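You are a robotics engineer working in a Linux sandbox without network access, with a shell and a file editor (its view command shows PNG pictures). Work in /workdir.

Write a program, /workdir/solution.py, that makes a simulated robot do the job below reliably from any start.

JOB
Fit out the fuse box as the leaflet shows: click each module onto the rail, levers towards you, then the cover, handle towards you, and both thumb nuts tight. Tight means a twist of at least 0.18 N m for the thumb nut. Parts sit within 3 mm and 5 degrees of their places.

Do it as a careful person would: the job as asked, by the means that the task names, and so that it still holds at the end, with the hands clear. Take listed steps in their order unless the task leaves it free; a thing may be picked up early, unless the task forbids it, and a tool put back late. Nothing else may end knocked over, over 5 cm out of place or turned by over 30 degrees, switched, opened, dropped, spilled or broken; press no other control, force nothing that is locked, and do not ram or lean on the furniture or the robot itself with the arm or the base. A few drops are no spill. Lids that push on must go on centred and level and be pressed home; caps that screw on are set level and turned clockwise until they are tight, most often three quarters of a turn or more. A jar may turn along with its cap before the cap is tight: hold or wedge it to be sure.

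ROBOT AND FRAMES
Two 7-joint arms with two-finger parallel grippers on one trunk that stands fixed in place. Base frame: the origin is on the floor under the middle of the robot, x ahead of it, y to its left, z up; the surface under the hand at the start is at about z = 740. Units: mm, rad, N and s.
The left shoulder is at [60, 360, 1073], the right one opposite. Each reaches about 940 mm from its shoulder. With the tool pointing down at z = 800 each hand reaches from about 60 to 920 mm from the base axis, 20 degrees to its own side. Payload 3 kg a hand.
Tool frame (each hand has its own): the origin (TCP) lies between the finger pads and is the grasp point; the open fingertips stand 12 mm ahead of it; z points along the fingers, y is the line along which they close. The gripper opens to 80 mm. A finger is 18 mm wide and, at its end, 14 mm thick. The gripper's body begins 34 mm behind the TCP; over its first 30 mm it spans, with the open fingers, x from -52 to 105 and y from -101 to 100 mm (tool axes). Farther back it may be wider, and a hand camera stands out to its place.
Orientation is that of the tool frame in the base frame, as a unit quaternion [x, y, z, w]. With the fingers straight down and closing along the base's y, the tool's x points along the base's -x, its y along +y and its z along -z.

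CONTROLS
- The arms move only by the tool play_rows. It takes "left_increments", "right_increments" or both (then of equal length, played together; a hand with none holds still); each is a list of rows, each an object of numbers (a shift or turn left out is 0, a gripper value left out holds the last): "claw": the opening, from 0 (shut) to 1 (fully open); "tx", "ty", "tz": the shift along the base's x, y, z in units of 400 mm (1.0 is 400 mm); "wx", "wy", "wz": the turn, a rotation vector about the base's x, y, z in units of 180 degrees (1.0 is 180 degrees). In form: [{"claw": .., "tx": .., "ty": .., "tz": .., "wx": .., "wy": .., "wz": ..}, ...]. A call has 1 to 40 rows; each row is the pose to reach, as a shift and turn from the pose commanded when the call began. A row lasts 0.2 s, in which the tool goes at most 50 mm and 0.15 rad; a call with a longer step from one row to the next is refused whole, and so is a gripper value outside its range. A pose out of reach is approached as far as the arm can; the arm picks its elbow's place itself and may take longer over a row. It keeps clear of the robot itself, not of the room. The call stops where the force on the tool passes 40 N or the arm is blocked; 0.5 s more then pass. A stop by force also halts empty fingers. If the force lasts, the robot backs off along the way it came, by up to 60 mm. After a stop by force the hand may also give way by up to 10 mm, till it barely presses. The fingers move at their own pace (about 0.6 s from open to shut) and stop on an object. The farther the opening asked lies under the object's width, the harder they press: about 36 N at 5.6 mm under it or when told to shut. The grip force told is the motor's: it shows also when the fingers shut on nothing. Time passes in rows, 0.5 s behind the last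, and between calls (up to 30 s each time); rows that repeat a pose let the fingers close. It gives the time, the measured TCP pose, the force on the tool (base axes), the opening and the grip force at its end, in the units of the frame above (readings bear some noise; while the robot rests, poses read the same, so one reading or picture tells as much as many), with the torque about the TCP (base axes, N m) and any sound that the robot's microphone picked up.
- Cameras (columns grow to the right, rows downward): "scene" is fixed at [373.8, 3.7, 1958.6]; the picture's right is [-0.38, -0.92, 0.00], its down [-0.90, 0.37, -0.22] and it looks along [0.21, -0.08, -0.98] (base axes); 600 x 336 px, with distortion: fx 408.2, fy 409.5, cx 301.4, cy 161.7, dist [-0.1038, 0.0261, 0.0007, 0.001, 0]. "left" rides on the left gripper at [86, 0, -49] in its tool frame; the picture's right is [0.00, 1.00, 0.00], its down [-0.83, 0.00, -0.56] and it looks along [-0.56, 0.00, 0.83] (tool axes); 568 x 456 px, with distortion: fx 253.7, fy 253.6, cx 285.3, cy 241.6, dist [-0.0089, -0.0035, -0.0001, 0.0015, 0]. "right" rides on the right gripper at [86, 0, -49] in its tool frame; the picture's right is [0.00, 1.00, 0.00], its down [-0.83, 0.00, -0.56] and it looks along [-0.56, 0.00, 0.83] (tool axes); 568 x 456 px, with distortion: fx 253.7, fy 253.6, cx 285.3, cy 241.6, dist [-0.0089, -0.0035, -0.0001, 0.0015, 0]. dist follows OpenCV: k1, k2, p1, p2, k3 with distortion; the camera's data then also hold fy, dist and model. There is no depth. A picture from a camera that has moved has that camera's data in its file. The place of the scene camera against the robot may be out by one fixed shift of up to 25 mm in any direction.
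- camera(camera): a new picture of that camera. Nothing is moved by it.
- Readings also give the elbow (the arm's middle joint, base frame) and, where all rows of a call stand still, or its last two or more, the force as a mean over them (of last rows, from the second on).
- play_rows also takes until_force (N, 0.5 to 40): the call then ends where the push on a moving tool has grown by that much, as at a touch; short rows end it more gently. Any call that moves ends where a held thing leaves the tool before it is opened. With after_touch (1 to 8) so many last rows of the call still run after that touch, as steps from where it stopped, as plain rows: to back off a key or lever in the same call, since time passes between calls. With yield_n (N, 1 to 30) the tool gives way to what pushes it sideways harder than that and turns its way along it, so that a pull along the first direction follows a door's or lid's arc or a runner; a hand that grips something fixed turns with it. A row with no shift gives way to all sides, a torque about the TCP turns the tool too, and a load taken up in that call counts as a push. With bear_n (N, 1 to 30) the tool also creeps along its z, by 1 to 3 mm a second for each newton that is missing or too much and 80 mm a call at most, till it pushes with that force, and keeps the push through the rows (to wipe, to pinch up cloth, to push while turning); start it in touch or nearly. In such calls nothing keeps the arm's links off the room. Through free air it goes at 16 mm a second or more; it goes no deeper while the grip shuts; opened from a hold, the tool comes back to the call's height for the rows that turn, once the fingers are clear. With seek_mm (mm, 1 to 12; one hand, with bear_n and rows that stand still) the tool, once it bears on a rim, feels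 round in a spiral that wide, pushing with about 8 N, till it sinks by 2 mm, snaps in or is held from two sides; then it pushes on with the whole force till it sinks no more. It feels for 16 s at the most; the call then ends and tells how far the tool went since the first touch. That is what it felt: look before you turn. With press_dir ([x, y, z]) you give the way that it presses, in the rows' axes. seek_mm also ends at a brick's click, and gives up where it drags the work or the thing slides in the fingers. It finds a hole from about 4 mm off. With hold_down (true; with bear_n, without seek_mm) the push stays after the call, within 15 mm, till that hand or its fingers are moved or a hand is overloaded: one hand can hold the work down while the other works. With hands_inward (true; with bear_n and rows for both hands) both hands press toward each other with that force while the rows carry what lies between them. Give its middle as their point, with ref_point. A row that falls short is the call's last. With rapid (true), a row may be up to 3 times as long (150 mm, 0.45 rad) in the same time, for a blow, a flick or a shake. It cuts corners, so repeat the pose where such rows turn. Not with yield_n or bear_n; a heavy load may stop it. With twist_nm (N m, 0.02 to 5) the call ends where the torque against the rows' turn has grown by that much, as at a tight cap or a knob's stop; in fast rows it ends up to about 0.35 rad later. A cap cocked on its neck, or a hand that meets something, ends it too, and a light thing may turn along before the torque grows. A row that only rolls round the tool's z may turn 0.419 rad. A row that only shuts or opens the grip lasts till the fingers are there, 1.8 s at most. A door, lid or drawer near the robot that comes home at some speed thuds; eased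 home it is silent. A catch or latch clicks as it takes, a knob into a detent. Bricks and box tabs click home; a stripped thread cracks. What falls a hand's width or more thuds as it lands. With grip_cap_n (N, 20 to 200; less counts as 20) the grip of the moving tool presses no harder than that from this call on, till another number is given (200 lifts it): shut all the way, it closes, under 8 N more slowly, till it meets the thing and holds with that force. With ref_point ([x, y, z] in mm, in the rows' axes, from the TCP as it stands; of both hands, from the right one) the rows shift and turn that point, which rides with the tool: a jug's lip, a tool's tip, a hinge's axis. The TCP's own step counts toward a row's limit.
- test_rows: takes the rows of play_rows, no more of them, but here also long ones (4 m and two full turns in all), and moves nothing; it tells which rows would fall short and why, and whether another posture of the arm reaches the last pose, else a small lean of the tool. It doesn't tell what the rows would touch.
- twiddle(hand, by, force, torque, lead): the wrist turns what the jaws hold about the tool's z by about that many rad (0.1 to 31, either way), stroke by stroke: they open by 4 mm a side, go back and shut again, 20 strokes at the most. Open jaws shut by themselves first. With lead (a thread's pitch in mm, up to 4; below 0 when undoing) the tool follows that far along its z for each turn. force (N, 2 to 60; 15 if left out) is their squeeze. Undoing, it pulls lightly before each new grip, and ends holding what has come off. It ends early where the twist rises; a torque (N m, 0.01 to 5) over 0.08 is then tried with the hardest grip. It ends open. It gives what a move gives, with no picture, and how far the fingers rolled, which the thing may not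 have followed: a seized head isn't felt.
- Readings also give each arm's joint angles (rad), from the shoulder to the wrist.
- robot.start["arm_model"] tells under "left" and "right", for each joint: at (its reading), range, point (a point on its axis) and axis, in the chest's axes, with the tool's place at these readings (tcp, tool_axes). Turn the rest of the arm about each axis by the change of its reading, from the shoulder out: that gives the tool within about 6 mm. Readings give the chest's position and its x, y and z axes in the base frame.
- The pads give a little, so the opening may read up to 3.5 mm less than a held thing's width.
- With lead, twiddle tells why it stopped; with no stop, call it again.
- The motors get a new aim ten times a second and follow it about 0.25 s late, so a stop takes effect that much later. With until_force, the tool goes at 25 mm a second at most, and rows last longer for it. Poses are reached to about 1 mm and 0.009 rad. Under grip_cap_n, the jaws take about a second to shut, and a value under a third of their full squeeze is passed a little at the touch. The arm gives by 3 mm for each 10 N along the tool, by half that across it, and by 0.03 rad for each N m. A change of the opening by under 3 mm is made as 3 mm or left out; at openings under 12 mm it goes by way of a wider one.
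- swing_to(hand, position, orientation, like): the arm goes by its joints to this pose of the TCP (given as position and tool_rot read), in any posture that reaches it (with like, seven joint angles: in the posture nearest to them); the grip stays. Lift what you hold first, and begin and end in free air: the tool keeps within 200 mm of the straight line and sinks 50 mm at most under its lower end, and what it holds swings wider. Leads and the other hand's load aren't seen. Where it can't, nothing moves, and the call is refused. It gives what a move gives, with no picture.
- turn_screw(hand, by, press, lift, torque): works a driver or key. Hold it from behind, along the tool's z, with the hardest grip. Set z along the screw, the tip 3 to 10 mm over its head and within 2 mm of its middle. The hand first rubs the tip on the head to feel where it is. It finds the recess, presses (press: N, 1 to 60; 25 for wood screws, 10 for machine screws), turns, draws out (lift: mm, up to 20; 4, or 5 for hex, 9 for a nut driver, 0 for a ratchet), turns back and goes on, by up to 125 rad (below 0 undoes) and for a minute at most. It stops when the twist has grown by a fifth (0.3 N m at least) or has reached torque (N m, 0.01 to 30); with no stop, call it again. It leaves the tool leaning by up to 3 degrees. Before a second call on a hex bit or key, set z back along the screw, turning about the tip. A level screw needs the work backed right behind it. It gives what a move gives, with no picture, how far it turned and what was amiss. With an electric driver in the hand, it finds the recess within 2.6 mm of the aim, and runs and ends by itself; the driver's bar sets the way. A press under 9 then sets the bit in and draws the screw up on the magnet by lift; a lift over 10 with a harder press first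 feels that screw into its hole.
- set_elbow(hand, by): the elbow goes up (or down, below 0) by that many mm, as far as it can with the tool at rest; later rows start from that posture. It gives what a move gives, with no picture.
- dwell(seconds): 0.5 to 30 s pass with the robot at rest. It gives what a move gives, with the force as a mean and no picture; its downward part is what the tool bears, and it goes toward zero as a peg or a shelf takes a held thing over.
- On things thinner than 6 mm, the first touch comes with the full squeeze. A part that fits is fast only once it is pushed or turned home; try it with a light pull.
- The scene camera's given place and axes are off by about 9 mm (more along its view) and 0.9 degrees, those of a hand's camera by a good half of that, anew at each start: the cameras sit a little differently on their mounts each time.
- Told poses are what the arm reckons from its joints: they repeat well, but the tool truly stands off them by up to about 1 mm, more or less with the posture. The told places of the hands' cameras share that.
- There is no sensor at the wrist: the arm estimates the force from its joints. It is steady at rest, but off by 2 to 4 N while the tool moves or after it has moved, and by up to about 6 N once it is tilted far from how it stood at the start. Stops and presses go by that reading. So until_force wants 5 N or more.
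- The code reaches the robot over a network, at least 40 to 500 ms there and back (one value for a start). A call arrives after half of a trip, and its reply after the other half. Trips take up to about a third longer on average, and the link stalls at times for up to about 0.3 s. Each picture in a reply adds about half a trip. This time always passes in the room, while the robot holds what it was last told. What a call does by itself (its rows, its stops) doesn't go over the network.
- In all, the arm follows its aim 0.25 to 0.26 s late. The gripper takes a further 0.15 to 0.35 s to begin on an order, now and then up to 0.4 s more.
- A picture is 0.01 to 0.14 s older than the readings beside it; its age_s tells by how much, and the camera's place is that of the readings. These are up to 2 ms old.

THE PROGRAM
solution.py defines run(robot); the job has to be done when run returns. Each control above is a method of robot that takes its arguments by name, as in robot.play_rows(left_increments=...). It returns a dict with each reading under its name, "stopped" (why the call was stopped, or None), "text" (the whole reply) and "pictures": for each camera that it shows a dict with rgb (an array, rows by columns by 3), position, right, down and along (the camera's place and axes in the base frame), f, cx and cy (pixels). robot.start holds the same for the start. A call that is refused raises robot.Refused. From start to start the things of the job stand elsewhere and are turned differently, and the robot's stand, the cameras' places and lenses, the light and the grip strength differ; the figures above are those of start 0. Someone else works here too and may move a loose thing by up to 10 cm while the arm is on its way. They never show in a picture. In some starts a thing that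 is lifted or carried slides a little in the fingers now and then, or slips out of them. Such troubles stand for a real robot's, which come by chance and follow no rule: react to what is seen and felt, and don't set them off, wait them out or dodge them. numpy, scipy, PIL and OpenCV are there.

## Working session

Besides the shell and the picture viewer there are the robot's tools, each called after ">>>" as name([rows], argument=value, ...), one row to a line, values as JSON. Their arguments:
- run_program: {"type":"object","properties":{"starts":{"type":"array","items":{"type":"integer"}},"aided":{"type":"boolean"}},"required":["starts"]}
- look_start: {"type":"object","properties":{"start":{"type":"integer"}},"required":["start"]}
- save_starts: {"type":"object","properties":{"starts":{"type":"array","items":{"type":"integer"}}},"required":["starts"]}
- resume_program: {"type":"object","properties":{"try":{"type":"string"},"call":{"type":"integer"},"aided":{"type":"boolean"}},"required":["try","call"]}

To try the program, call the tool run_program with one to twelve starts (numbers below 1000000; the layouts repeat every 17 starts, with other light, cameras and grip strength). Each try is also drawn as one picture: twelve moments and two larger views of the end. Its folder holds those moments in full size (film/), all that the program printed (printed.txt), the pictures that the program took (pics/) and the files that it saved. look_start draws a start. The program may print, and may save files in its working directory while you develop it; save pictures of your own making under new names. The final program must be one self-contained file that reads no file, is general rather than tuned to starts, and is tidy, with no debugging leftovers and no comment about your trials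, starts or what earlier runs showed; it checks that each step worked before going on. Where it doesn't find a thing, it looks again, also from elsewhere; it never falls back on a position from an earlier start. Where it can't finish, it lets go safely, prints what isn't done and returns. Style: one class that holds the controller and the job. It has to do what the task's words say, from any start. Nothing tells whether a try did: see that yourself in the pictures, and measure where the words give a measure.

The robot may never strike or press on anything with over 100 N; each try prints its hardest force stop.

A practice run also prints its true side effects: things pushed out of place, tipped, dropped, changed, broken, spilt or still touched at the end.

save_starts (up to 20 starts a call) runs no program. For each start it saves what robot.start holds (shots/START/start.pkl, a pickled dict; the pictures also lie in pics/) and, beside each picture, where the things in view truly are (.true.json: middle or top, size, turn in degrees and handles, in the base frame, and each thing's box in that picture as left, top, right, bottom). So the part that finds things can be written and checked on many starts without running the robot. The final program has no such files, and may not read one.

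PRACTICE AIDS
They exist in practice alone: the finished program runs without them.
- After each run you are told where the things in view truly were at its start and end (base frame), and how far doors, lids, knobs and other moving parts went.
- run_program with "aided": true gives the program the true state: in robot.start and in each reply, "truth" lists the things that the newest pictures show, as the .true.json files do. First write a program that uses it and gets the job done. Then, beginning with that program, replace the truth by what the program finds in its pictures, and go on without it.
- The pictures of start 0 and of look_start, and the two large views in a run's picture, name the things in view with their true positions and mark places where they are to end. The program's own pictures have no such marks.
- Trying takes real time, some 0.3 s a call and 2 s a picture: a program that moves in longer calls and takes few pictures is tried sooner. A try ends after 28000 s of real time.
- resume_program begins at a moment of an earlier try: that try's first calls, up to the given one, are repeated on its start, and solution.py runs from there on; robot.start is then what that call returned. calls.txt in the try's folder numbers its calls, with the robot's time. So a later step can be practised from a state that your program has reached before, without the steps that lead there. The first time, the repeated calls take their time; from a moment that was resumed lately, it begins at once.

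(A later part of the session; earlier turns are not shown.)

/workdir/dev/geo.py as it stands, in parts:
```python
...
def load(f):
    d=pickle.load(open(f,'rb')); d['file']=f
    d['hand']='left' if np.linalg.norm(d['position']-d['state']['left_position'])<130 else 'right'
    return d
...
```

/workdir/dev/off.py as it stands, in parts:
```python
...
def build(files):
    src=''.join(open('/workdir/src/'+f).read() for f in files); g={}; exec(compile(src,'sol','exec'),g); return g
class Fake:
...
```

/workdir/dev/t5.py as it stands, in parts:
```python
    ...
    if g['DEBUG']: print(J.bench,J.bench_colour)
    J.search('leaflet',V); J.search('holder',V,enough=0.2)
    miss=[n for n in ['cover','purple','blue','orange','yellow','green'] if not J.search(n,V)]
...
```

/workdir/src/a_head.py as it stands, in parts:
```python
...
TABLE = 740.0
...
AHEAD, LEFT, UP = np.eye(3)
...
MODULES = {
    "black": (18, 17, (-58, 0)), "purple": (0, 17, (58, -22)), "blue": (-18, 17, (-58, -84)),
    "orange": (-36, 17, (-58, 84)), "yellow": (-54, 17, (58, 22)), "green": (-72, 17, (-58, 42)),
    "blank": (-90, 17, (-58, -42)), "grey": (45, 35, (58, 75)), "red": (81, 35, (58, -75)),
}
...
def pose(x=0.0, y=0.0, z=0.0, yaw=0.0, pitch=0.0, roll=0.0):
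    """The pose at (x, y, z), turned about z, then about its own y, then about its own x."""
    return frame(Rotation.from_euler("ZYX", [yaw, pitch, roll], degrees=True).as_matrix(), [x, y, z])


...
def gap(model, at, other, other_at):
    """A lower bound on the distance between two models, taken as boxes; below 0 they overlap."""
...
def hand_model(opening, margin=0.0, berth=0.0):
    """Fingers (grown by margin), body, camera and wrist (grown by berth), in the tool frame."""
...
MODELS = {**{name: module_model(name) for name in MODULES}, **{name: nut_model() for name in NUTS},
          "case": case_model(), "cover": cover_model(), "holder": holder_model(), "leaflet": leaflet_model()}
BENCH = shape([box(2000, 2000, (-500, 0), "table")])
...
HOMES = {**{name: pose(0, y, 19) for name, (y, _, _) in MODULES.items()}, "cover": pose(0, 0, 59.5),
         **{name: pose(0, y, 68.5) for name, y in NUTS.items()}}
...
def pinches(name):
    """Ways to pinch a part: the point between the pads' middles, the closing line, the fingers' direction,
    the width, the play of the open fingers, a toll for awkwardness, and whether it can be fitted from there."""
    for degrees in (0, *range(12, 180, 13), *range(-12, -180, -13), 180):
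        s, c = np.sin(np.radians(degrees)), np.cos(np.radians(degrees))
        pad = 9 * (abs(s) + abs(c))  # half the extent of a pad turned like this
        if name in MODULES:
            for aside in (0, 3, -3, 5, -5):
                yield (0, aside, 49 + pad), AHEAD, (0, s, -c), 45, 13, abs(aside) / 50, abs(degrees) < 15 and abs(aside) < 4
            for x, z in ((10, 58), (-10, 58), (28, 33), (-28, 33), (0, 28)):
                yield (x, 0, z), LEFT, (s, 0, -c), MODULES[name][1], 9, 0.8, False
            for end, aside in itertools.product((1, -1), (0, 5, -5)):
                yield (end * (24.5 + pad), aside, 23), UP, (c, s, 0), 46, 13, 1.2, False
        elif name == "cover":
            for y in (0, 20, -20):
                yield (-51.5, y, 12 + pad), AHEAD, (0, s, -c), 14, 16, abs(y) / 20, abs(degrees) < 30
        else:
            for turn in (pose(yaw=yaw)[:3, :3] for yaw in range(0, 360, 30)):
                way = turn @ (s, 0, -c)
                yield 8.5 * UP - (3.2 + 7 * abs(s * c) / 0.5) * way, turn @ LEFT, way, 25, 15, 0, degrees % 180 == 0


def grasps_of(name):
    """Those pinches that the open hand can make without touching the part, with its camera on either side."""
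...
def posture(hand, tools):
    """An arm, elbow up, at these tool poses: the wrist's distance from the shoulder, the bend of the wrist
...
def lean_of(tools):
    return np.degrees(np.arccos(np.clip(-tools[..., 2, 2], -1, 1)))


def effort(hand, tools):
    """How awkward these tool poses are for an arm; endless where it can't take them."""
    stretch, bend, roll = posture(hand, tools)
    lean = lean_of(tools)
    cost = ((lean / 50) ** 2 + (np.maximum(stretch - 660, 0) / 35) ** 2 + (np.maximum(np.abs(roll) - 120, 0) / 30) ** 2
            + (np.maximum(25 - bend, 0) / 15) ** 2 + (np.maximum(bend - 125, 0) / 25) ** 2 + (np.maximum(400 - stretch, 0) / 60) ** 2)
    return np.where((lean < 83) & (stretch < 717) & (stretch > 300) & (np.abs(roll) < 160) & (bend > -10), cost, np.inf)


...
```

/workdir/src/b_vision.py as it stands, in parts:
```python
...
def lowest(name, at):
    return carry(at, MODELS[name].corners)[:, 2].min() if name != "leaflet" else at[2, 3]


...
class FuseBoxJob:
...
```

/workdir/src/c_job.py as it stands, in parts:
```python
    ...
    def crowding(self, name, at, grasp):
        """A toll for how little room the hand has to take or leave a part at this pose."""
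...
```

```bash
        missing = [name for name in HOMES if name not in self.fitted]
        print(f"Not fitted: {', '.join(missing)}." if missing else "The fuse box is fitted out.")


def run(robot):
    FuseBoxJob(robot).run()
E
python3 - <<'E'
a=open('/workdir/src/a_head.py').read()
a=a.replace('''class Setback(Exception):''','''def cheapest_chain(cost, is_home, direct):
    """The cheapest way to get a part from place 0 to a home, given the cost of each hold (columns) at each
    place (rows): as the (place, hold) pairs where it is taken and left. With direct it may go in one leg."""
    ahead = np.where(is_home, 0, np.inf)
    for _ in range(3):
        held = (cost + ahead[:, None]).min(0)
        ahead = np.where(is_home, 0, (cost + held).min(1) + 2.5)
        ahead[0] = np.inf
    chain, place = [], 0
    while not is_home[place] and len(chain) < 10:
        legs = cost + np.where(is_home & (not direct and not chain), np.inf, ahead)[:, None]
        hold = (cost[place] + legs.min(0)).argmin()
        chain += [(place, hold), (legs[:, hold].argmin(), hold)]
        if np.isinf(cost[chain[-2]] + legs[chain[-1]]):
            return None
        place = chain[-1][0]
    return chain


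class Setback(Exception):''')
open('/workdir/src/a_head.py','w').write(a)
E
cat > src/debug.py <<'E'


DEBUG = 1
import pickle as _pickle, time as _time
np.set_printoptions(precision=2, suppress=True, linewidth=200)
_n = [0]


def dump(job, view):
    _n[0] += 1
    lens = {k: v for k, v in view.lens.items() if k != "rgb"}
    png = cv2.imencode(".png", np.asarray(view.lens["rgb"]))[1]
    state = {k: v for k, v in job.readings.items() if k.startswith(("left", "right", "time"))}
    _pickle.dump(dict(lens=lens, png=png, hand=view.hand, state=state, where=dict(job.where), mount=dict(job.mount), bench=job.bench,
                      bench_colour=job.bench_colour, load=job.load and dict(vars(job.load)), fitted=dict(job.fitted), truth=job.readings.get("truth")),
                 open(f"v{_n[0]:03d}.pkl", "wb"))
    print(f"  [v{_n[0]:03d}]", view.hand, view.tool[:3, 3], "t", job.readings["time_s"], "cpu", round(_time.process_time()))


def trace_move(job, target, options):
    r = job.readings
    extra = [l[:160] for l in r["text"].split("\n") if not l.startswith(("left_", "right_", "chest", "time_s", "truth", "stops so far", "left joints", "right joints"))]
    miss = offset(job.tool(), target) * [1, 1, 1, 57.3, 57.3, 57.3]
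    print("      >", job.hand[0], target[:3, 3].round(1), "miss", miss.round(1), "F", job.reading("force"), "w", job.reading("grip_width"), options or "", *extra)


def trace_plan(job, name, chain, places, holds, tools, cost, count):
    print("  plan", name, "weighed", count, "cpu", round(_time.process_time()))
    for place, hold in chain:
        hand, g = holds[hold]
        t = tools[place, hold]
        print("     ", place, hand, "part", places[place][:3, 3].round(), places[place][2, :3].round(1), "grip", g.grip[:3, 3].round(1), "w", g.width, "lean", round(float(lean_of(t))),
              "yaw", round(np.degrees(stance(t)[3])), "posture", np.round(posture(hand, t)), "cost", round(cost[place, hold], 2))
E
cat > mk.sh <<'E'
#!/bin/sh
cd /workdir; cat src/a_head.py src/b_vision.py src/c_job.py src/debug.py "$@" > solution.py; python3 -m py_compile solution.py; rm -rf __pycache__
E
chmod +x mk.sh; ./mk.sh; python3 --version
cat > dev/t8.py <<'E'
# offline planning through the whole job
from off import *
g=build(['a_head.py','b_vision.py','c_job.py','debug.py']); globals().update({k:v for k,v in g.items() if not k.startswith('__')})
import os; g['DEBUG']=int(os.environ.get('D',0)); GR={}
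for k in map(int,sys.argv[1:]):
    J=FuseBoxJob(Fake({})); J.where,J.mount,J.bench,J.bench_colour=pickle.load(open(f'/tmp/est{k}.pkl','rb')); J.grasps=GR
    J.within_reach=lambda *a:True
    def use(h): J.hand=h
    J.use=use; out=[]; t0=time.time()
    for name in HOMES:
        s=''
        for i in range(5):
            if name not in J.where: s+='MISSING'; break
            leg=J.route(name,True)
            if leg is None: s+='NOWAY'; break
            a,b=J.where[name]@leg.grasp.grip,leg.place@leg.grasp.grip
            s+=f"{J.hand[0]}{leg.grasp.width}({lean_of(a):.0f}/{posture(J.hand,a)[0]:.0f},{lean_of(b):.0f}/{posture(J.hand,b)[0]:.0f})"
            J.where[name]=leg.place
            if leg.turn is not None: J.fitted[name]=HOMES[name]@leg.turn; break
        out.append(name[:3]+':'+s)
    print(k,round(time.time()-t0),' '.join(out),flush=True)
print({n:len(v) for n,v in GR.items()})
E
cd dev; export OMP_NUM_THREADS=1 OPENBLAS_NUM_THREADS=1; D=1 timeout 500 python3 t8.py 17
```

```text
Python 3.13.15
  plan black weighed 2 cpu 2
      0 right part [617. 145. 747.] [ 0. -0.  1.] grip [ 0.  0. 61.] w 45 lean 0 yaw 90 posture [666.  53.  -3.] cost 0.28
      1 right part [ 674. -152.  759.] [ 0. -0.  1.] grip [ 0.  0. 61.] w 45 lean 0 yaw 90 posture [562.  39. -26.] cost 0.1
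  plan purple weighed 14 cpu 3
      0 left part [733. 123. 747.] [0. 0. 1.] grip [ 0.  0. 61.] w 45 lean 0 yaw -90 posture [628.  46. -25.] cost 0.25
      242 left part [510.   0. 740.] [0. 0. 1.] grip [ 0.  0. 61.] w 45 lean 0 yaw -90 posture [493.  29.  -6.] cost 0.22
      242 right part [510.   0. 740.] [0. 0. 1.] grip [ 0. -3. 61.] w 45 lean 0 yaw 90 posture [491.  29.  -7.] cost 0.18
      1 right part [ 674. -170.  759.] [ 0. -0.  1.] grip [ 0. -3. 61.] w 45 lean 0 yaw 90 posture [556.  38. -28.] cost 0.31
  plan purple weighed 6 cpu 3
      0 right part [510.   0. 740.] [0. 0. 1.] grip [ 0. -3. 61.] w 45 lean 0 yaw 90 posture [491.  29.  -7.] cost 0.28
      1 right part [ 674. -170.  759.] [ 0. -0.  1.] grip [ 0. -3. 61.] w 45 lean 0 yaw 90 posture [556.  38. -28.] cost 0.41
  plan blue weighed 6 cpu 4
      0 right part [617.  61. 747.] [0. 0. 1.] grip [ 0. -3. 61.] w 45 lean 0 yaw 90 posture [610.  43.  -8.] cost 0.19
      1 right part [ 674. -188.  759.] [ 0. -0.  1.] grip [ 0. -3. 61.] w 45 lean 0 yaw 90 posture [551.  37. -30.] cost 0.31
  plan orange weighed 10 cpu 5
      0 right part [617. 230. 747.] [0. 0. 1.] grip [ 0.  -3.6 62.6] w 45 lean 13 yaw 90 posture [692.  49.  -7.] cost 1.2
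      1 right part [ 674. -206.  759.] [ 0. -0.  1.] grip [ 0.  -3.6 62.6] w 45 lean 12 yaw 90 posture [541.  35. -50.] cost 2.0
  plan yellow weighed 8 cpu 7
      0 left part [733. 167. 747.] [0. 0. 1.] grip [ 0.  0. 61.] w 45 lean 1 yaw -90 posture [614.  44. -29.] cost 0.3
      242 left part [510.   0. 740.] [0. 0. 1.] grip [ 0.  0. 61.] w 45 lean 0 yaw -90 posture [493.  29.  -6.] cost 0.24
      242 right part [510.   0. 740.] [0. 0. 1.] grip [ 0. -3. 61.] w 45 lean 0 yaw 90 posture [491.  29.  -7.] cost 0.2
      1 right part [ 674. -224.  759.] [ 0. -0.  1.] grip [ 0. -3. 61.] w 45 lean 0 yaw 90 posture [542.  36. -33.] cost 0.31
  plan yellow weighed 6 cpu 7
      0 right part [510.   0. 740.] [0. 0. 1.] grip [ 0. -3. 61.] w 45 lean 0 yaw 90 posture [491.  29.  -7.] cost 0.3
      1 right part [ 674. -224.  759.] [ 0. -0.  1.] grip [ 0. -3. 61.] w 45 lean 0 yaw 90 posture [542.  36. -33.] cost 0.41
  plan green weighed 6 cpu 9
      0 right part [617. 187. 747.] [ 0. -0.  1.] grip [ 0. -3. 61.] w 45 lean 0 yaw 90 posture [693.  59.  -1.] cost 1.17
      1 right part [ 674. -242.  759.] [ 0. -0.  1.] grip [ 0. -3. 61.] w 45 lean 0 yaw 90 posture [539.  36. -34.] cost 0.31
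  plan blank weighed 325 cpu 12
      0 left part [490. 345. 748.] [ 0.  1. -0.] grip [ 0.   7.9 60.5] w 45 lean 13 yaw -37 posture [448.  32.  26.] cost 0.59
      133 left part [ 386. -160.  748.] [0. 1. 0.] grip [ 0.   7.9 60.5] w 45 lean 13 yaw 0 posture [599.  47.  86.] cost 0.42
      133 right part [ 386. -160.  748.] [0. 1. 0.] grip [ 0.   7.9 60.5] w 45 lean 13 yaw 180 posture [ 404.   28. -120.] cost 0.32
      324 right part [510.   0. 740.] [0. 0. 1.] grip [ 0.   7.9 60.5] w 45 lean 77 yaw 135 posture [566.  85.  18.] cost 2.63
      324 right part [510.   0. 740.] [0. 0. 1.] grip [ 0. -3. 61.] w 45 lean 0 yaw 135 posture [493.  29. -52.] cost 0.21
      1 right part [ 674. -260.  759.] [ 0. -0.  1.] grip [ 0. -3. 61.] w 45 lean 0 yaw 90 posture [536.  36. -36.] cost 0.31
  plan blank weighed 32 cpu 13
      0 left part [ 386. -160.  748.] [0. 1. 0.] grip [ 0.   7.9 60.5] w 45 lean 13 yaw 180 posture [599.  47. -94.] cost 0.32
      324 left part [510.   0. 740.] [0. 0. 1.] grip [ 0.   7.9 60.5] w 45 lean 77 yaw 135 posture [412.  67.  47.] cost 2.63
      324 right part [510.   0. 740.] [0. 0. 1.] grip [ 0. -3. 61.] w 45 lean 0 yaw 135 posture [493.  29. -52.] cost 0.31
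      1 right part [ 674. -260.  759.] [ 0. -0.  1.] grip [ 0. -3. 61.] w 45 lean 0 yaw 90 posture [536.  36. -36.] cost 0.41
  plan blank weighed 12 cpu 14
      0 right part [510.   0. 740.] [0. 0. 1.] grip [ 0. -3. 61.] w 45 lean 0 yaw 135 posture [493.  29. -52.] cost 0.31
      1 right part [ 674. -260.  759.] [ 0. -0.  1.] grip [ 0. -3. 61.] w 45 lean 0 yaw 90 posture [536.  36. -36.] cost 0.41
  plan grey weighed 154 cpu 16
      0 left part [880. 303. 758.] [-0. -1.  0.] grip [ 0.  -5.9 60.5] w 45 lean 13 yaw 44 posture [678.  43. 108.] cost 0.74
      328 left part [510.   0. 740.] [0. 0. 1.] grip [ 0.  -5.9 60.5] w 45 lean 77 yaw 180 posture [451.  68.  33.] cost 2.63
      328 right part [510.   0. 740.] [0. 0. 1.] grip [ 0.  0. 61.] w 45 lean 0 yaw 0 posture [493.  29.  84.] cost 0.1
      1 right part [ 674. -125.  759.] [ 0. -0.  1.] grip [ 0.  0. 61.] w 45 lean 0 yaw 90 posture [572.  40. -24.] cost 0.0
  plan grey weighed 2 cpu 16
      0 right part [510.   0. 740.] [0. 0. 1.] grip [ 0.  0. 61.] w 45 lean 0 yaw 0 posture [493.  29.  84.] cost 0.2
      1 right part [ 674. -125.  759.] [ 0. -0.  1.] grip [ 0.  0. 61.] w 45 lean 0 yaw 90 posture [572.  40. -24.] cost 0.1
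  plan red weighed 2 cpu 17
      0 left part [733.  70. 747.] [ 0. -0.  1.] grip [ 0.  0. 61.] w 45 lean 1 yaw -90 posture [644.  48. -22.] cost 0.18
      1 left part [675. -89. 759.] [ 0. -0.  1.] grip [ 0.  0. 61.] w 45 lean 0 yaw -90 posture [674.  55.  -9.] cost 0.27
  plan first nut weighed 4 cpu 18
      0 right part [ 511. -328.  740.] [0. 0. 1.] grip [ 0.   0.  14.7] w 25 lean 0 yaw -14 posture [381.  11.  63.] cost 1.25
      15 right part [675. -30. 808.] [-0.  0.  1.] grip [ 0.   0.  14.7] w 25 lean 0 yaw 0 posture [611.  45.  73.] cost 0.1
  plan second nut weighed 2 cpu 18
      0 right part [ 487. -443.  740.] [-0.  0.  1.] grip [ 0.   0.  14.7] w 25 lean 0 yaw 115 posture [364.   9. -81.] cost 1.59
      15 right part [ 674. -310.  809.] [-0.  0.  1.] grip [ 0.   0.  14.7] w 25 lean 0 yaw -60 posture [530.  35. 110.] cost 0.0
17 18 bla:r45(0/666,0/562) pur:l45(0/628,0/493)r45(0/491,0/556) blu:r45(0/610,0/551) ora:r45(13/692,12/541) yel:l45(1/614,0/493)r45(0/491,0/542) gre:r45(0/693,0/539) bla:l45(13/448,13/599)l45(13/599,77/412)r45(0/493,0/536) gre:l45(13/678,77/451)r45(0/493,0/572) red:l45(1/644,0/674) cov:NOWAY fir:r25(0/381,0/611) sec:r25(0/364,0/530)
{'black': 413, 'purple': 413, 'blue': 413, 'orange': 413, 'yellow': 413, 'green': 413, 'blank': 416, 'grey': 381, 'red': 381, 'cover': 32, 'first nut': 336, 'second nut': 336}
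```

```bash
cd /workdir; sed -i 's/AHEAD, (0, s, -c), 14, 16, abs(y) \/ 20/AHEAD, (0, s, -c), 14, 9, abs(y) \/ 20/; s/(np.maximum(25 - bend, 0) \/ 15)/(np.maximum(15 - bend, 0) \/ 15)/' src/a_head.py; cd dev; export OMP_NUM_THREADS=1 OPENBLAS_NUM_THREADS=1; sed -i "s/J.search('holder',V,enough=0.2)/J.search('holder',V)/g" t5.py; (python3 t5.py 17 18 19 20 21 22 23 24 25 > /tmp/o1.txt 2>&1 &  python3 t5.py 26 27 28 29 30 31 32 33 > /tmp/o2.txt 2>&1; wait); grep -h -v '^   ' /tmp/o1.txt /tmp/o2.txt | grep -E 'missing|Error|line' | sed 's/mount chg.*)\] t/t/';  (python3 t8.py 17 18 19 20 21 22 23 24 25 > /tmp/o1.txt 2>&1 &  python3 t8.py 26 27 28 29 30 31 32 33 > /tmp/o2.txt 2>&1; wait); cat /tmp/o1.txt /tmp/o2.txt
```

```text
17 True missing [] [] err {} t 3 26 2
18 True missing [] [] err {} t 2 23 2
19 True missing [] [] err {'yellow': (0.5, 2)} t 3 30 3
20 True missing [] [] err {} t 3 26 2
21 True missing [] [] err {} t 3 27 2
22 True missing [] [] err {'grey': (5.7, 99), 'blank': (4.9, 93)} t 2 36 2
23 True missing [] [] err {} t 3 25 2
24 True missing [] [] err {} t 2 29 2
25 True missing [] [] err {} t 2 24 2
26 True missing [] [] err {} t 3 21 2
27 True missing [] [] err {} t 3 32 2
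28 True missing [] [] err {'second nut': (1.6, 0)} t 3 24 2
29 True missing [] [] err {'red': (2.1, 173)} t 2 22 2
30 True missing [] [] err {} t 2 27 2
31 True missing [] [] err {} t 2 33 2
32 True missing [] [] err {} t 3 32 3
33 True missing [] [] err {} t 3 34 2
17 15 bla:r45(0/666,0/562) pur:l45(0/628,0/493)r45(0/491,0/556) blu:r45(0/610,0/551) ora:r45(13/692,12/541) yel:l45(1/614,0/504)r45(0/400,0/542) gre:r45(0/693,0/539) bla:l45(0/407,0/569)l45(13/599,77/479)r45(0/400,0/536) gre:l45(13/678,77/451)r45(0/493,0/572) red:l45(1/644,0/674) cov:r14(0/549,0/508) fir:r25(0/381,0/611) sec:r25(0/364,0/530)
18 6 bla:l45(1/507,0/645) pur:l45(1/624,0/655) blu:l45(1/519,0/664) ora:l45(1/507,0/673) yel:l45(1/620,0/682) gre:l45(1/506,0/692) bla:r45(13/630,77/553)r45(0/470,0/619) gre:NOWAY red:l45(1/628,0/619) cov:r14(0/634,0/616) fir:r25(0/495,0/478)l25(0/478,0/598) sec:r25(0/397,0/602)
19 9 bla:l45(0/494,0/670) pur:l45(1/606,0/682) blu:l45(0/543,0/693) ora:l45(0/457,0/704) yel:l45(2/583,0/716) gre:l45(0/473,0/493)r45(0/491,0/556) bla:r45(0/713,0/551) gre:NOWAY red:r45(13/564,77/432)r45(0/448,0/617) cov:r14(0/584,0/534) fir:r25(0/452,0/647) sec:r25(0/334,0/540)
20 12 bla:l45(1/549,0/589)r45(0/498,0/653) pur:l45(0/667,0/589)r45(0/497,0/646) blu:r45(1/703,0/640) ora:l45(1/535,0/589)r45(0/497,0/634) yel:l45(1/655,0/589)r45(0/497,0/629) gre:l45(0/542,0/589)r45(0/497,0/624) bla:r45(13/490,77/540)r45(0/499,0/619) gre:l45(52/508,38/617)r45(0/493,0/664) red:l45(1/680,0/697) cov:r14(0/625,0/599) fir:r25(0/459,0/707) sec:r25(0/393,0/609)
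21 11 bla:l45(0/664,0/708) pur:l17(26/684,25/535)l45(12/599,12/700) blu:l45(12/646,12/708) ora:l45(12/681,12/591)r45(0/563,0/705) yel:l17(52/687,51/528)r45(0/563,0/698) gre:l45(12/664,12/591)r45(0/563,0/691) bla:l45(13/537,77/529)r45(0/471,0/684) gre:l45(52/497,38/602)l45(0/472,0/697) red:l35(26/667,25/455)l45(0/472,0/684) cov:r14(38/666,38/646)r14(0/536,0/676) fir:l25(0/706,0/665) sec:r25(0/575,0/669)
22 9 bla:r45(1/624,0/562) pur:r45(1/711,0/556) blu:r45(1/581,0/551) ora:r45(0/670,0/546) yel:l45(1/548,0/518)r45(0/467,0/542) gre:r45(0/646,0/539) bla:NOWAY gre:l45(28/509,64/480)r45(0/469,0/572) red:l45(9/629,77/479)l45(0/518,0/674) cov:r14(0/663,0/508) fir:r25(0/388,0/611) sec:r25(0/310,0/530)
23 9 bla:l45(0/479,0/565)r45(0/565,0/700) pur:l45(1/595,0/565)r45(0/563,0/692) blu:r45(0/678,0/686) ora:l45(0/459,0/565)r45(0/563,0/679) yel:l45(0/584,0/644)r45(0/463,0/674) gre:l45(0/467,0/644)r45(0/463,0/668) bla:r45(0/703,0/663) gre:l46(13/681,13/540)l45(52/526,38/602)r45(0/567,0/711) red:l45(0/610,0/712) cov:r14(25/696,25/429)r14(0/436,0/646) fir:l25(0/713,0/689) sec:r25(0/476,0/652)
24 12 bla:l45(1/443,0/621) pur:l45(0/562,0/634) blu:l45(1/462,0/645) ora:l45(1/440,0/656) yel:l45(0/559,0/667) gre:l45(1/440,0/679) bla:l45(0/380,0/584)l45(13/547,77/434)r45(0/467,0/528) gre:l45(13/482,77/437)l45(0/470,0/606) red:l46(13/623,13/462)l45(52/595,38/516)l45(0/406,0/587) cov:r14(0/668,0/519) fir:r25(0/414,0/638) sec:r25(0/341,0/514)
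25 14 bla:r45(0/666,0/562) pur:l45(0/628,0/504)r45(0/400,0/556) blu:r45(0/611,0/551) ora:r45(12/694,12/541) yel:l45(0/614,0/504)r45(0/400,0/542) gre:r45(0/693,0/539) bla:l46(0/408,0/522)l45(13/599,77/479)r45(0/400,0/536) gre:l46(13/650,13/531)r45(52/459,38/455)r45(0/397,0/572) red:l45(45/642,38/614)l45(0/504,0/674) cov:r14(0/662,0/508) fir:r25(0/350,0/611) sec:l25(12/656,12/502)r25(0/408,0/530)
{'black': 413, 'purple': 413, 'blue': 413, 'orange': 413, 'yellow': 413, 'green': 413, 'blank': 416, 'grey': 381, 'red': 381, 'cover': 32, 'first nut': 336, 'second nut': 336}
26 15 bla:l45(1/602,0/612)r45(0/524,0/655) pur:l45(12/708,12/589)r45(0/523,0/651) blu:r45(0/675,0/647) ora:l45(0/581,0/612)r45(0/523,0/644) yel:l45(12/698,12/589)r45(0/523,0/641) gre:l45(0/591,0/612)r45(0/523,0/639) bla:r45(13/627,77/562)r45(0/411,0/637) gre:l46(13/643,13/535)l45(52/532,38/612)r45(0/493,0/662) red:l35(26/660,25/527)r45(0/472,0/673) cov:r14(0/706,0/601) fir:r25(0/593,0/693) sec:r25(0/548,0/635)
27 10 bla:l45(0/446,0/620) pur:l45(0/566,0/633) blu:l45(0/471,0/643) ora:l45(0/436,0/655) yel:l45(1/559,0/666) gre:l45(0/440,0/678) bla:l45(13/345,77/434)r45(0/467,0/527) gre:l45(26/380,26/439)l45(52/445,38/516)l45(0/406,0/605) red:l45(1/575,0/586) cov:r14(0/488,0/519) fir:l25(0/668,0/558) sec:r25(0/409,0/513)
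28 10 bla:l45(1/528,0/693) pur:l45(1/644,0/703) blu:l45(0/556,0/713) ora:l45(1/509,0/589)r45(0/497,0/659) yel:l45(1/631,0/589)r45(0/497,0/652) gre:l45(0/517,0/589)r45(0/497,0/646) bla:r45(13/587,77/476)r45(0/491,0/640) gre:l45(52/499,38/612)l45(0/493,0/681) red:l45(1/659,0/665) cov:r14(0/663,0/629) fir:l25(0/696,0/643) sec:r25(0/521,0/626)
29 11 bla:r45(0/696,0/587) pur:l45(0/667,0/623)r45(0/436,0/582) blu:r45(0/640,0/578) ora:l45(1/534,0/623)r45(0/436,0/574) yel:l45(0/658,0/623)r45(0/436,0/571) gre:r45(12/696,12/567) bla:l45(13/487,77/462)r45(0/442,0/567) gre:NOWAY red:l45(52/697,38/607)r45(0/445,0/605) cov:r14(0/689,0/532) fir:r25(0/375,0/628) sec:r25(0/466,0/564)
30 10 bla:l45(0/476,0/631) pur:l45(0/593,0/642) blu:l45(1/504,0/652) ora:l45(0/461,0/662) yel:l45(0/583,0/672) gre:l45(0/467,0/683) bla:r45(0/604,0/479)l45(13/470,77/430)r45(0/445,0/573) gre:l45(52/675,38/563)l45(0/448,0/618) red:l45(0/607,0/601) cov:r14(0/520,0/567) fir:l25(0/674,0/577) sec:r25(0/322,0/557)
31 16 bla:l45(0/587,0/565)r45(0/565,0/701) pur:l45(0/703,0/565)r45(0/563,0/693) blu:l45(0/605,0/565)r45(0/563,0/686) ora:l45(0/577,0/565)r45(0/563,0/680) yel:l45(12/694,12/546)r45(0/563,0/674) gre:l45(0/580,0/565)r45(0/563,0/669) bla:l45(13/698,13/589)l45(13/523,77/504)r45(0/562,0/664) gre:l45(12/690,12/711) red:l45(13/572,13/534)l45(52/526,38/602)l45(0/472,0/713) cov:r14(12/695,12/632) fir:r25(0/564,0/574)l25(0/481,0/689) sec:r25(0/401,0/652)
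32 9 bla:r45(0/676,0/563) pur:l45(0/627,0/493)r45(0/491,0/557) blu:r45(0/619,0/552) ora:l45(0/488,0/504)r45(0/400,0/547) yel:l45(0/614,0/504)r45(0/400,0/543) gre:r45(1/701,0/540) bla:r45(13/576,77/481)r45(0/398,0/537) gre:l45(13/609,77/480)r45(0/397,0/572) red:NOWAY cov:r14(0/688,0/508) fir:r25(0/463,0/612) sec:r25(0/483,0/531)
33 5 bla:r45(1/549,0/563) pur:r45(1/639,0/556) blu:r45(0/510,0/551) ora:r45(1/595,0/547) yel:r45(1/658,0/543) gre:r45(0/571,0/539) bla:r45(1/527,0/536) gre:l45(52/631,38/400)r45(0/635,0/572) red:r45(0/619,0/586) cov:r14(0/615,0/508) fir:l25(0/695,0/641) sec:r25(0/418,0/530)
{'black': 413, 'purple': 413, 'blue': 413, 'orange': 413, 'yellow': 413, 'green': 413, 'blank': 416, 'grey': 381, 'red': 381, 'cover': 32, 'first nut': 336, 'second nut': 336}
```

```bash
cd /workdir/dev; export OMP_NUM_THREADS=1 OPENBLAS_NUM_THREADS=1; cat > t9.py <<'E'
from off import *
g=build(['a_head.py','b_vision.py','c_job.py','debug.py']); globals().update({k:v for k,v in g.items() if not k.startswith('__')}); g['DEBUG']=0
for a in sys.argv[1:]:
    k,name=a.split(':')
    J=FuseBoxJob(Fake({})); J.where,J.mount,J.bench,J.bench_colour=pickle.load(open(f'/tmp/est{k}.pkl','rb'))
    for n in HOMES:
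        if n==name: break
        J.where[n]=J.where['case']@HOMES[n]
    at=J.where[name]; print(k,name,at[:3,3],'x',at[:3,0],'z',at[:3,2],'lowest',lowest(name,at),'gaps',{o:round(gap(MODELS[name],at,MODELS[o],J.where[o])) for o in J.where if o!=name and gap(MODELS[name],at,MODELS[o],J.where[o])<40})
    rows=[]
    for gr in grasps_of(name):
        t=at@gr.grip; st=posture('left',t)
        if lean_of(t)>75: continue
        op=hand_model(gr.opening,berth=3)
        gaps={o:round(gap(op,t,MODELS[o],J.where[o]),1) for o in J.where if o!=name}; gaps['bench']=round(gap(op,t,BENCH,pose(z=TABLE)),1)
        rows.append((st[0],gr.width,gr.grip[:3,3].round(1),round(lean_of(t)),np.round(st),float(effort('left',t)),{o:v for o,v in gaps.items() if v<3},J.crowding(name,at,gr)))
    rows.sort(key=lambda r:r[0]+8*max([3-v for v in r[6].values()]+[0]))
    for r in rows[:8]: print('   ',*r[1:])
E
python3 t9.py 18:grey 19:grey 22:blank 29:grey 32:red | sed 's/np.float64//g'
```

```text
18 grey [865.58 456.16 757.52] x [-0.19 -0.98 -0.  ] z [ 0.98 -0.19  0.  ] lowest 739.981969633048 gaps {'holder': 40}
    46 [39.  -7.3 23. ] 39 [728.  68. -35.] inf {} 0
    46 [37.8 -7.7 23. ] 26 [728.  67. -43.] inf {} 0
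    46 [37.8 -7.7 23. ] 26 [728.  67. 137.] inf {} 0
    46 [37.8 -2.7 23. ] 26 [729.  66. -43.] inf {} 0
    46 [36.  -7.9 23. ] 13 [733.  67. -52.] inf {} 0
    46 [36.  -7.9 23. ] 13 [733.  67. 128.] inf {} 0
    46 [36.  -2.9 23. ] 13 [734.  67. -52.] inf {} 0
    46 [36.  -2.9 23. ] 13 [734.  67. 128.] inf {} 0
19 grey [890.91 279.65 757.45] x [-0.3  -0.95 -0.  ] z [ 0.95 -0.3  -0.  ] lowest 739.9267920156192 gaps {}
    46 [37.8 -7.7 23. ] 26 [763.  69. -39.] inf {} inf
    46 [37.8 -2.7 23. ] 26 [764.  69. -39.] inf {} inf
    46 [36.  -7.9 23. ] 13 [764.  69. -47.] inf {} 0
    46 [36.  -7.9 23. ] 13 [764.  69. 133.] inf {} 0
    46 [36.  -2.9 23. ] 13 [765.  69. -47.] inf {} 0
    46 [36.  -2.9 23. ] 13 [765.  69. 133.] inf {} 0
    46 [36.   2.1 23. ] 13 [766.  68. -47.] inf {'bench': (1.6)} 0.761043170561576
    46 [36.   2.1 23. ] 13 [766.  68. 133.] inf {'bench': (1.6)} 0.761043170561576
22 blank [625.85 301.4  751.65] x [ 0.14 -0.99  0.08] z [-0.99 -0.14  0.01] lowest 739.77985245103 gaps {'holder': 1, 'grey': -2}
    45 [ 0.   7.7 62.3] 26 [ 378.  -24. -124.] inf {'holder': (2.9), 'bench': (1.3)} 1.441868550644993
    45 [ 0.   7.3 63.5] 39 [ 375.  -45. -125.] inf {'holder': (2.2), 'bench': (0.7)} 3.369537960842695
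    45 [ 0.   5.7 62.3] 26 [ 379.  -25. -124.] inf {'holder': (0.9), 'bench': (-0.7)} inf
    45 [ 0.   5.3 63.5] 39 [ 376.  -45. -125.] inf {'holder': (0.2), 'bench': (-1.3)} inf
    45 [ 0.   7.9 60.5] 14 [420.  -3. -44.] 1.556902401107335 {'bench': (2.5)} 0
    45 [ 0.   7.9 60.5] 14 [420.  -3. 136.] 1.8374740723083216 {'bench': (2.5)} 0
    45 [ 0.   7.7 62.3] 26 [378. -24.  56.] inf {'holder': (2.9), 'bench': (-3.0)} inf
    45 [ 0.   2.7 62.3] 26 [ 380.  -25. -124.] inf {'holder': (-0.7), 'bench': (-3.7)} inf
29 grey [871.98 195.87 757.41] x [-0.26 -0.97 -0.  ] z [ 0.97 -0.26  0.  ] lowest 739.8891170952179 gaps {'holder': 36}
    46 [36.  -7.9 23. ] 13 [769.  71. -39.] inf {} 0
    46 [36.  -2.9 23. ] 13 [770.  71. -39.] inf {} 0
    46 [37.8 -7.7 23. ] 26 [774.  74. -32.] inf {} 0
    46 [37.8 -2.7 23. ] 26 [775.  73. -32.] inf {} 0
    46 [-36.   -7.9  23. ] 13 [779.  73. -58.] inf {} 0
    46 [-36.   -7.9  23. ] 13 [779.  73. 122.] inf {} 0
    46 [-36.   -2.9  23. ] 13 [780.  73. -58.] inf {} 0
    46 [-36.   -2.9  23. ] 13 [780.  73. 122.] inf {} 0
32 red [791.71  66.24 757.56] x [-0.55 -0.83  0.  ] z [ 0.83 -0.55  0.  ] lowest 740.0536074169879 gaps {'case': 20, 'leaflet': 13, 'holder': 2}
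    46 [36.  -7.9 23. ] 13 [719.  66. -45.] inf {'case': (-4.5), 'holder': (1.5)} inf
    46 [36.  -2.9 23. ] 13 [720.  67. -46.] inf {'case': (-9.5), 'holder': (1.5)} inf
    45 [ 0.  -7.9 60.5] 13 [812.  85.  35.] inf {'leaflet': (-0.0)} inf
    45 [ 0.  -5.9 60.5] 13 [812.  84.  35.] inf {'leaflet': (-1.0)} inf
    45 [ 0.  -2.9 60.5] 13 [813.  84.  35.] inf {'leaflet': (-2.6)} inf
    46 [36.   2.1 23. ] 13 [720.  68. -46.] inf {'case': (-14.5), 'holder': (-1.3), 'bench': (1.7)} inf
    45 [ 0.   0.1 60.5] 13 [813.  84.  35.] inf {'leaflet': (-4.1)} inf
    45 [ 0.   2.1 60.5] 13 [813.  84.  35.] inf {'leaflet': (-5.1), 'bench': (1.9)} inf
```

```bash
cd /workdir; python3 - <<'E'
a=open('src/a_head.py').read()
a=a.replace('''            for x, z in ((10, 58), (-10, 58), (28, 33), (-28, 33), (0, 28)):
                yield (x, 0, z), LEFT, (s, 0, -c), MODULES[name][1], 9, 0.8, False
''','''            if 90 < abs(degrees) < 135:  # over the shoulder from behind, just under the side face
                yield (0, -np.sign(s) * (thickness / 2 - 3), 46 + (12 + 3 * abs(c)) / abs(s)), AHEAD, (0, s, -c), 45, 13, 1.5, False
                for end in (1, -1):  # by one foot, a finger in the groove
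                    yield (29 * end, -np.sign(s) * (thickness / 2 - 6), 4.4 - pad), AHEAD, (0, s, -c), 22, 10, 5, False
            for x, z in ((10, 58), (-10, 58), (28, 33), (-28, 33), (0, 28)):
                yield (x, 0, z), LEFT, (s, 0, -c), thickness, 9, 0.8, False
''').replace('''        if name in MODULES:
            for aside in (0, 3''','''        if name in MODULES:
            thickness = MODULES[name][1]
            for aside in (0, 3''')
a=a.replace('''    cost = ((lean / 50) ** 2 + (np.maximum(stretch - 660, 0) / 35) ** 2 + (np.maximum(np.abs(roll) - 120, 0) / 30) ** 2
            + (np.maximum(15 - bend, 0) / 15) ** 2 + (np.maximum(bend - 125, 0) / 25) ** 2 + (np.maximum(400 - stretch, 0) / 60) ** 2)
''','''    excesses = [lean / 50, (stretch - 660) / 32, (stretch - 700) / 6, (400 - stretch) / 80, (np.abs(roll) - 120) / 30,
                (15 - bend) / 15, (bend - 125) / 25]
    cost = (np.maximum(excesses, 0) ** 2).sum(0)
''')
open('src/a_head.py','w').write(a)
E
cd dev;export OMP_NUM_THREADS=1 OPENBLAS_NUM_THREADS=1; python3 t9.py 18:grey 19:grey 29:grey 32:red | sed 's/np.float64//g';  (python3 t8.py 17 18 19 20 21 22 23 24 25 > /tmp/o1.txt 2>&1 &  python3 t8.py 26 27 28 29 30 31 32 33 > /tmp/o2.txt 2>&1; wait); cat /tmp/o1.txt /tmp/o2.txt; cd ..; ./mk.sh
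```

```text
18 grey [865.58 456.16 757.52] x [-0.19 -0.98 -0.  ] z [ 0.98 -0.19  0.  ] lowest 739.981969633048 gaps {'holder': 40}
    22 [ 29.  -13.8 -10.1] 39 [628.  11. 102.] 0.6901098419000649 {} 0
    22 [ 29.  -14.2  -8.9] 26 [ 647.   17. -171.] inf {} 0
    22 [-29.  -13.8 -10.1] 39 [648.  12. 125.] 0.6695734028471424 {} 0
    22 [-29.  -14.2  -8.9] 26 [ 666.   22. -175.] inf {} 0
    22 [-29.  -14.2  -8.9] 26 [666.  22.   5.] 0.3022541415857404 {} 0
    22 [ 29.  -14.4  -7.1] 13 [ 676.   37. -155.] 1.7056492707852573 {} 0
    22 [ 29.  -14.4  -7.1] 13 [676.  37.  25.] 0.3154799132738915 {} 0
    22 [-29.  -14.4  -7.1] 13 [ 694.   42. -160.] 2.9461739534925497 {} 0
19 grey [890.91 279.65 757.45] x [-0.3  -0.95 -0.  ] z [ 0.95 -0.3  -0.  ] lowest 739.9267920156192 gaps {}
    22 [ 29.  -13.8 -10.1] 39 [652.   7. 121.] 0.8711381207146753 {} 0
    22 [-29.  -13.8 -10.1] 39 [665.   9. 141.] 1.2762644141694617 {} 0
    22 [ 29.  -14.2  -8.9] 26 [ 670.   20. -156.] 1.8344047077977441 {} 0
    22 [-29.  -14.2  -8.9] 26 [ 683.   24. -162.] inf {} 0
    22 [-29.  -14.2  -8.9] 26 [683.  24.  18.] 0.7910042986862407 {'holder': (2.6)} 0
    22 [ 29.  -14.4  -7.1] 13 [ 701.   43. -148.] 2.575046068652276 {} 0
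    22 [ 29.  -14.4  -7.1] 13 [701.  43.  32.] 1.715667897829184 {} 0
    22 [-29.  -14.4  -7.1] 13 [ 714.   49. -152.] 9.0879680386132 {} 0
29 grey [871.98 195.87 757.41] x [-0.26 -0.97 -0.  ] z [ 0.97 -0.26  0.  ] lowest 739.8891170952179 gaps {'holder': 36}
    22 [-29.  -13.8 -10.1] 39 [653.   5. 119.] 1.073316476528499 {} 0
    22 [ 29.  -14.2  -8.9] 26 [ 666.   18. -139.] 0.6900849494575954 {} 0
    22 [-29.  -14.2  -8.9] 26 [ 670.   20. -147.] 1.1816631694751174 {} 0
    22 [ 29.  -14.4  -7.1] 13 [ 698.   42. -137.] 1.7913386958071977 {} 0
    22 [ 29.  -14.4  -7.1] 13 [698.  42.  43.] 1.468864047265469 {} 0
    22 [-29.  -14.4  -7.1] 13 [ 702.   43. -142.] 2.386833910033125 {} 0
    22 [-29.  -14.4  -7.1] 13 [702.  43.  38.] 1.8454959341486266 {} 0
    22 [ 29.  -13.8 -10.1] 39 [ 703.   17. -119.] 2.7237374254056395 {} 0
32 red [791.71  66.24 757.56] x [-0.55 -0.83  0.  ] z [ 0.83 -0.55  0.  ] lowest 740.0536074169879 gaps {'case': 20, 'leaflet': 13, 'holder': 2}
    22 [-29.  -13.8 -10.1] 39 [620.  11.  91.] 0.6928833077610896 {'holder': (-1.8)} inf
    22 [-29.  -14.2  -8.9] 26 [ 639.   15. -169.] inf {'holder': (-1.6)} inf
    22 [-29.  -14.4  -7.1] 13 [ 667.   35. -153.] 1.3531612648080886 {'holder': (-1.2)} inf
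    22 [-29.  -14.4  -7.1] 13 [667.  35.  27.] 0.12188080951710187 {'holder': (-1.2)} inf
    45 [  0.  -17.4  58.3] 13 [723.  56.  32.] inf {'case': (0.9)} 2.5374076162365733
    22 [ 29.  -14.4  -7.1] 13 [ 655.   32. -148.] 0.9443044671150154 {'case': (-10.7), 'holder': (-5.6)} inf
    22 [ 29.  -14.4  -7.1] 13 [655.  32.  32.] 0.0684293317864082 {'case': (-10.7), 'holder': (-5.6)} inf
    22 [-29.  -14.2  -8.9] 26 [639.  15.  11.] 0.2720560681933408 {'holder': (-13.1)} inf
17 21 bla:r45(0/666,0/562) pur:l45(0/628,0/493)r45(0/491,0/556) blu:r45(0/610,0/551) ora:r45(13/692,12/541) yel:l45(1/614,0/504)r45(0/400,0/542) gre:r45(0/693,0/539) bla:l45(0/407,0/569)l45(13/599,77/479)r45(0/400,0/536) gre:l45(13/678,77/451)r45(0/493,0/572) red:l45(1/644,0/674) cov:r14(0/549,0/508) fir:r25(0/381,0/611) sec:r25(0/364,0/530)
18 7 bla:l45(1/507,0/645) pur:l45(1/624,0/655) blu:l45(1/519,0/664) ora:l45(1/507,0/673) yel:l45(1/620,0/682) gre:l45(1/506,0/692) bla:r45(13/630,77/553)r45(0/470,0/619) gre:l22(13/676,13/465)l45(52/381,38/587)l45(0/470,0/633) red:l45(1/628,0/619) cov:r14(0/634,0/616) fir:r25(0/495,0/591)l25(0/393,0/598) sec:r25(0/397,0/602)
19 12 bla:l45(0/494,0/670) pur:l45(1/606,0/682) blu:l45(0/543,0/693) ora:l45(0/457,0/704) yel:l45(2/582,0/493)r45(0/491,0/561) gre:l45(0/473,0/584)r45(0/385,0/556) bla:l45(0/517,0/584)r45(0/385,0/551) gre:l22(26/683,26/634)r45(52/445,38/470)r45(0/493,0/600) red:r45(13/564,77/432)r45(0/448,0/617) cov:r14(0/584,0/534) fir:r25(0/452,0/647) sec:r25(0/334,0/540)
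20 10 bla:l45(1/549,0/589)r45(0/498,0/653) pur:l45(0/667,0/589)r45(0/497,0/646) blu:r45(1/703,0/640) ora:l45(1/535,0/589)r45(0/497,0/634) yel:l45(1/655,0/589)r45(0/497,0/629) gre:l45(0/542,0/589)r45(0/497,0/624) bla:r45(13/490,77/540)r45(0/499,0/619) gre:l45(52/508,38/617)r45(0/493,0/664) red:l45(1/679,0/695) cov:r14(0/625,0/599) fir:r25(0/459,0/501)l25(0/501,0/670) sec:r25(0/393,0/609)
21 12 bla:l45(0/665,0/707) pur:l17(26/684,25/535)l45(12/599,12/700) blu:l45(12/646,12/708) ora:l45(12/681,12/591)r45(12/545,12/689) yel:l17(52/687,51/528)r45(0/563,0/698) gre:l45(12/664,12/591)r45(0/563,0/691) bla:l45(13/537,77/529)r45(0/471,0/684) gre:l45(52/497,38/602)l45(0/472,0/697) red:l35(26/667,25/455)l45(0/472,0/684) cov:r14(38/666,38/646)r14(0/536,0/676) fir:r25(0/534,0/574)l25(0/481,0/665) sec:r25(0/575,0/669)
22 10 bla:r45(1/624,0/562) pur:r45(12/694,12/548) blu:r45(1/581,0/551) ora:r45(0/670,0/546) yel:l45(1/548,0/518)r45(0/467,0/542) gre:r45(0/646,0/539) bla:NOWAY gre:l45(28/509,64/480)r45(0/469,0/572) red:l45(9/629,77/479)l45(0/518,0/674) cov:r14(0/663,0/508) fir:r25(0/388,0/611) sec:r25(0/310,0/530)
23 11 bla:l45(0/479,0/565)r45(0/565,0/700) pur:l45(1/595,0/565)r45(0/563,0/692) blu:r45(0/678,0/686) ora:l45(0/459,0/565)r45(0/563,0/679) yel:l45(0/584,0/644)r45(0/463,0/674) gre:l45(0/467,0/644)r45(0/463,0/668) bla:r45(12/679,12/654) gre:l46(26/655,26/534)l45(52/526,38/537)r45(12/591,12/695) red:l45(12/599,12/696) cov:r14(38/678,38/435)r14(0/436,0/646) fir:r25(0/405,0/572)l25(0/572,0/689) sec:r25(0/476,0/652)
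24 12 bla:l45(1/443,0/621) pur:l45(0/562,0/634) blu:l45(1/462,0/645) ora:l45(1/440,0/656) yel:l45(0/559,0/667) gre:l45(1/440,0/679) bla:l45(0/380,0/584)l45(13/547,77/434)r45(0/467,0/528) gre:l45(13/482,77/437)l45(0/470,0/606) red:l46(13/623,13/462)l45(52/595,38/516)l45(0/406,0/587) cov:r14(0/668,0/519) fir:r25(0/414,0/638) sec:r25(0/341,0/514)
25 12 bla:r45(0/666,0/562) pur:l45(0/628,0/504)r45(0/400,0/556) blu:r45(0/611,0/551) ora:r45(12/694,12/541) yel:l45(0/614,0/504)r45(0/400,0/542) gre:r45(0/693,0/539) bla:l46(0/408,0/522)l45(13/599,77/479)r45(0/400,0/536) gre:l46(13/650,13/531)r45(52/459,38/455)r45(0/397,0/572) red:l45(45/642,38/614)r45(0/397,0/585) cov:r14(0/662,0/508) fir:r25(0/350,0/611) sec:l25(12/656,12/502)r25(0/408,0/530)
{'black': 445, 'purple': 445, 'blue': 445, 'orange': 445, 'yellow': 445, 'green': 445, 'blank': 448, 'grey': 409, 'red': 409, 'cover': 32, 'first nut': 336, 'second nut': 336}
26 17 bla:l45(1/602,0/612)r45(0/524,0/655) pur:l45(25/701,25/566)r45(0/527,0/651) blu:r45(0/675,0/647) ora:l45(0/581,0/612)r45(0/523,0/644) yel:l45(12/698,12/589)r45(0/523,0/641) gre:l45(0/591,0/612)r45(0/523,0/639) bla:r45(13/627,77/562)r45(0/411,0/637) gre:l46(13/643,13/535)l45(52/532,38/612)r45(0/493,0/662) red:l35(26/660,25/527)r45(0/472,0/673) cov:r14(12/700,12/594) fir:r25(0/593,0/693) sec:r25(0/548,0/635)
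27 12 bla:l45(0/446,0/620) pur:l45(0/566,0/633) blu:l45(0/471,0/643) ora:l45(0/436,0/655) yel:l45(1/559,0/666) gre:l45(0/440,0/678) bla:l45(13/345,77/434)r45(0/467,0/527) gre:l45(13/365,13/441)l45(52/445,38/516)l45(0/406,0/605) red:l45(1/575,0/586) cov:r14(0/488,0/519) fir:l25(0/668,0/558) sec:r25(0/409,0/513)
28 8 bla:l45(1/528,0/693) pur:l45(1/644,0/703) blu:l45(0/555,0/589)r45(0/497,0/667) ora:l45(1/509,0/589)r45(0/497,0/659) yel:l45(1/631,0/589)r45(0/497,0/652) gre:l45(0/517,0/589)r45(0/497,0/646) bla:r45(13/587,77/476)r45(0/491,0/640) gre:l45(52/499,38/612)l45(0/493,0/681) red:l45(1/659,0/665) cov:r14(0/663,0/629) fir:l25(0/696,0/643) sec:r25(0/521,0/626)
29 11 bla:r45(0/694,0/586) pur:l45(0/667,0/623)r45(0/436,0/582) blu:r45(0/640,0/578) ora:l45(1/534,0/623)r45(0/436,0/574) yel:l45(0/658,0/623)r45(0/436,0/571) gre:l45(0/540,0/623)r45(0/436,0/569) bla:l45(13/487,77/462)r45(0/442,0/567) gre:l22(26/666,26/644)r45(52/502,38/431)r45(0/445,0/594) red:l45(52/697,38/607)r45(0/445,0/605) cov:r14(0/689,0/532) fir:r25(0/375,0/628) sec:r25(0/466,0/564)
30 12 bla:l45(0/476,0/631) pur:l45(0/593,0/642) blu:l45(1/504,0/652) ora:l45(0/461,0/662) yel:l45(0/583,0/672) gre:l45(0/467,0/683) bla:r45(0/604,0/479)l45(13/470,77/430)r45(0/445,0/573) gre:l45(52/675,38/563)l45(0/448,0/618) red:l45(0/607,0/601) cov:r14(0/520,0/567) fir:l25(0/674,0/577) sec:r25(0/322,0/557)
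31 17 bla:l45(0/587,0/565)r45(0/563,0/700) pur:l45(12/697,12/535)r45(0/567,0/693) blu:l45(0/605,0/565)r45(0/563,0/686) ora:l45(0/577,0/565)r45(0/563,0/680) yel:l45(12/694,12/546)r45(0/563,0/674) gre:l45(0/580,0/565)r45(0/563,0/669) bla:l45(13/698,13/589)l45(13/523,77/504)r45(0/562,0/664) gre:l45(12/690,12/709) red:l45(13/572,13/534)l45(52/526,38/602)l45(12/443,12/696) cov:r14(12/695,12/632) fir:r25(0/564,0/574)l25(0/481,0/689) sec:r25(0/401,0/652)
32 10 bla:r45(0/676,0/563) pur:l45(0/627,0/493)r45(0/491,0/557) blu:r45(0/619,0/552) ora:l45(0/488,0/504)r45(0/400,0/547) yel:l45(0/614,0/504)r45(0/400,0/543) gre:r45(1/701,0/540) bla:r45(13/576,77/481)r45(0/398,0/537) gre:l45(13/609,77/480)r45(0/397,0/572) red:NOWAY cov:r14(0/688,0/508) fir:r25(0/463,0/612) sec:r25(0/483,0/531)
33 5 bla:r45(1/549,0/563) pur:r45(1/639,0/556) blu:r45(0/510,0/551) ora:r45(1/595,0/547) yel:r45(1/658,0/543) gre:r45(0/571,0/539) bla:r45(1/527,0/536) gre:l45(52/631,38/662)r45(0/356,0/572) red:r45(0/619,0/586) cov:r14(0/615,0/508) fir:l25(0/695,0/641) sec:r25(0/418,0/530)
{'black': 445, 'purple': 445, 'blue': 445, 'orange': 445, 'yellow': 445, 'green': 445, 'blank': 448, 'grey': 409, 'red': 409, 'cover': 32, 'first nut': 336, 'second nut': 336}
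```

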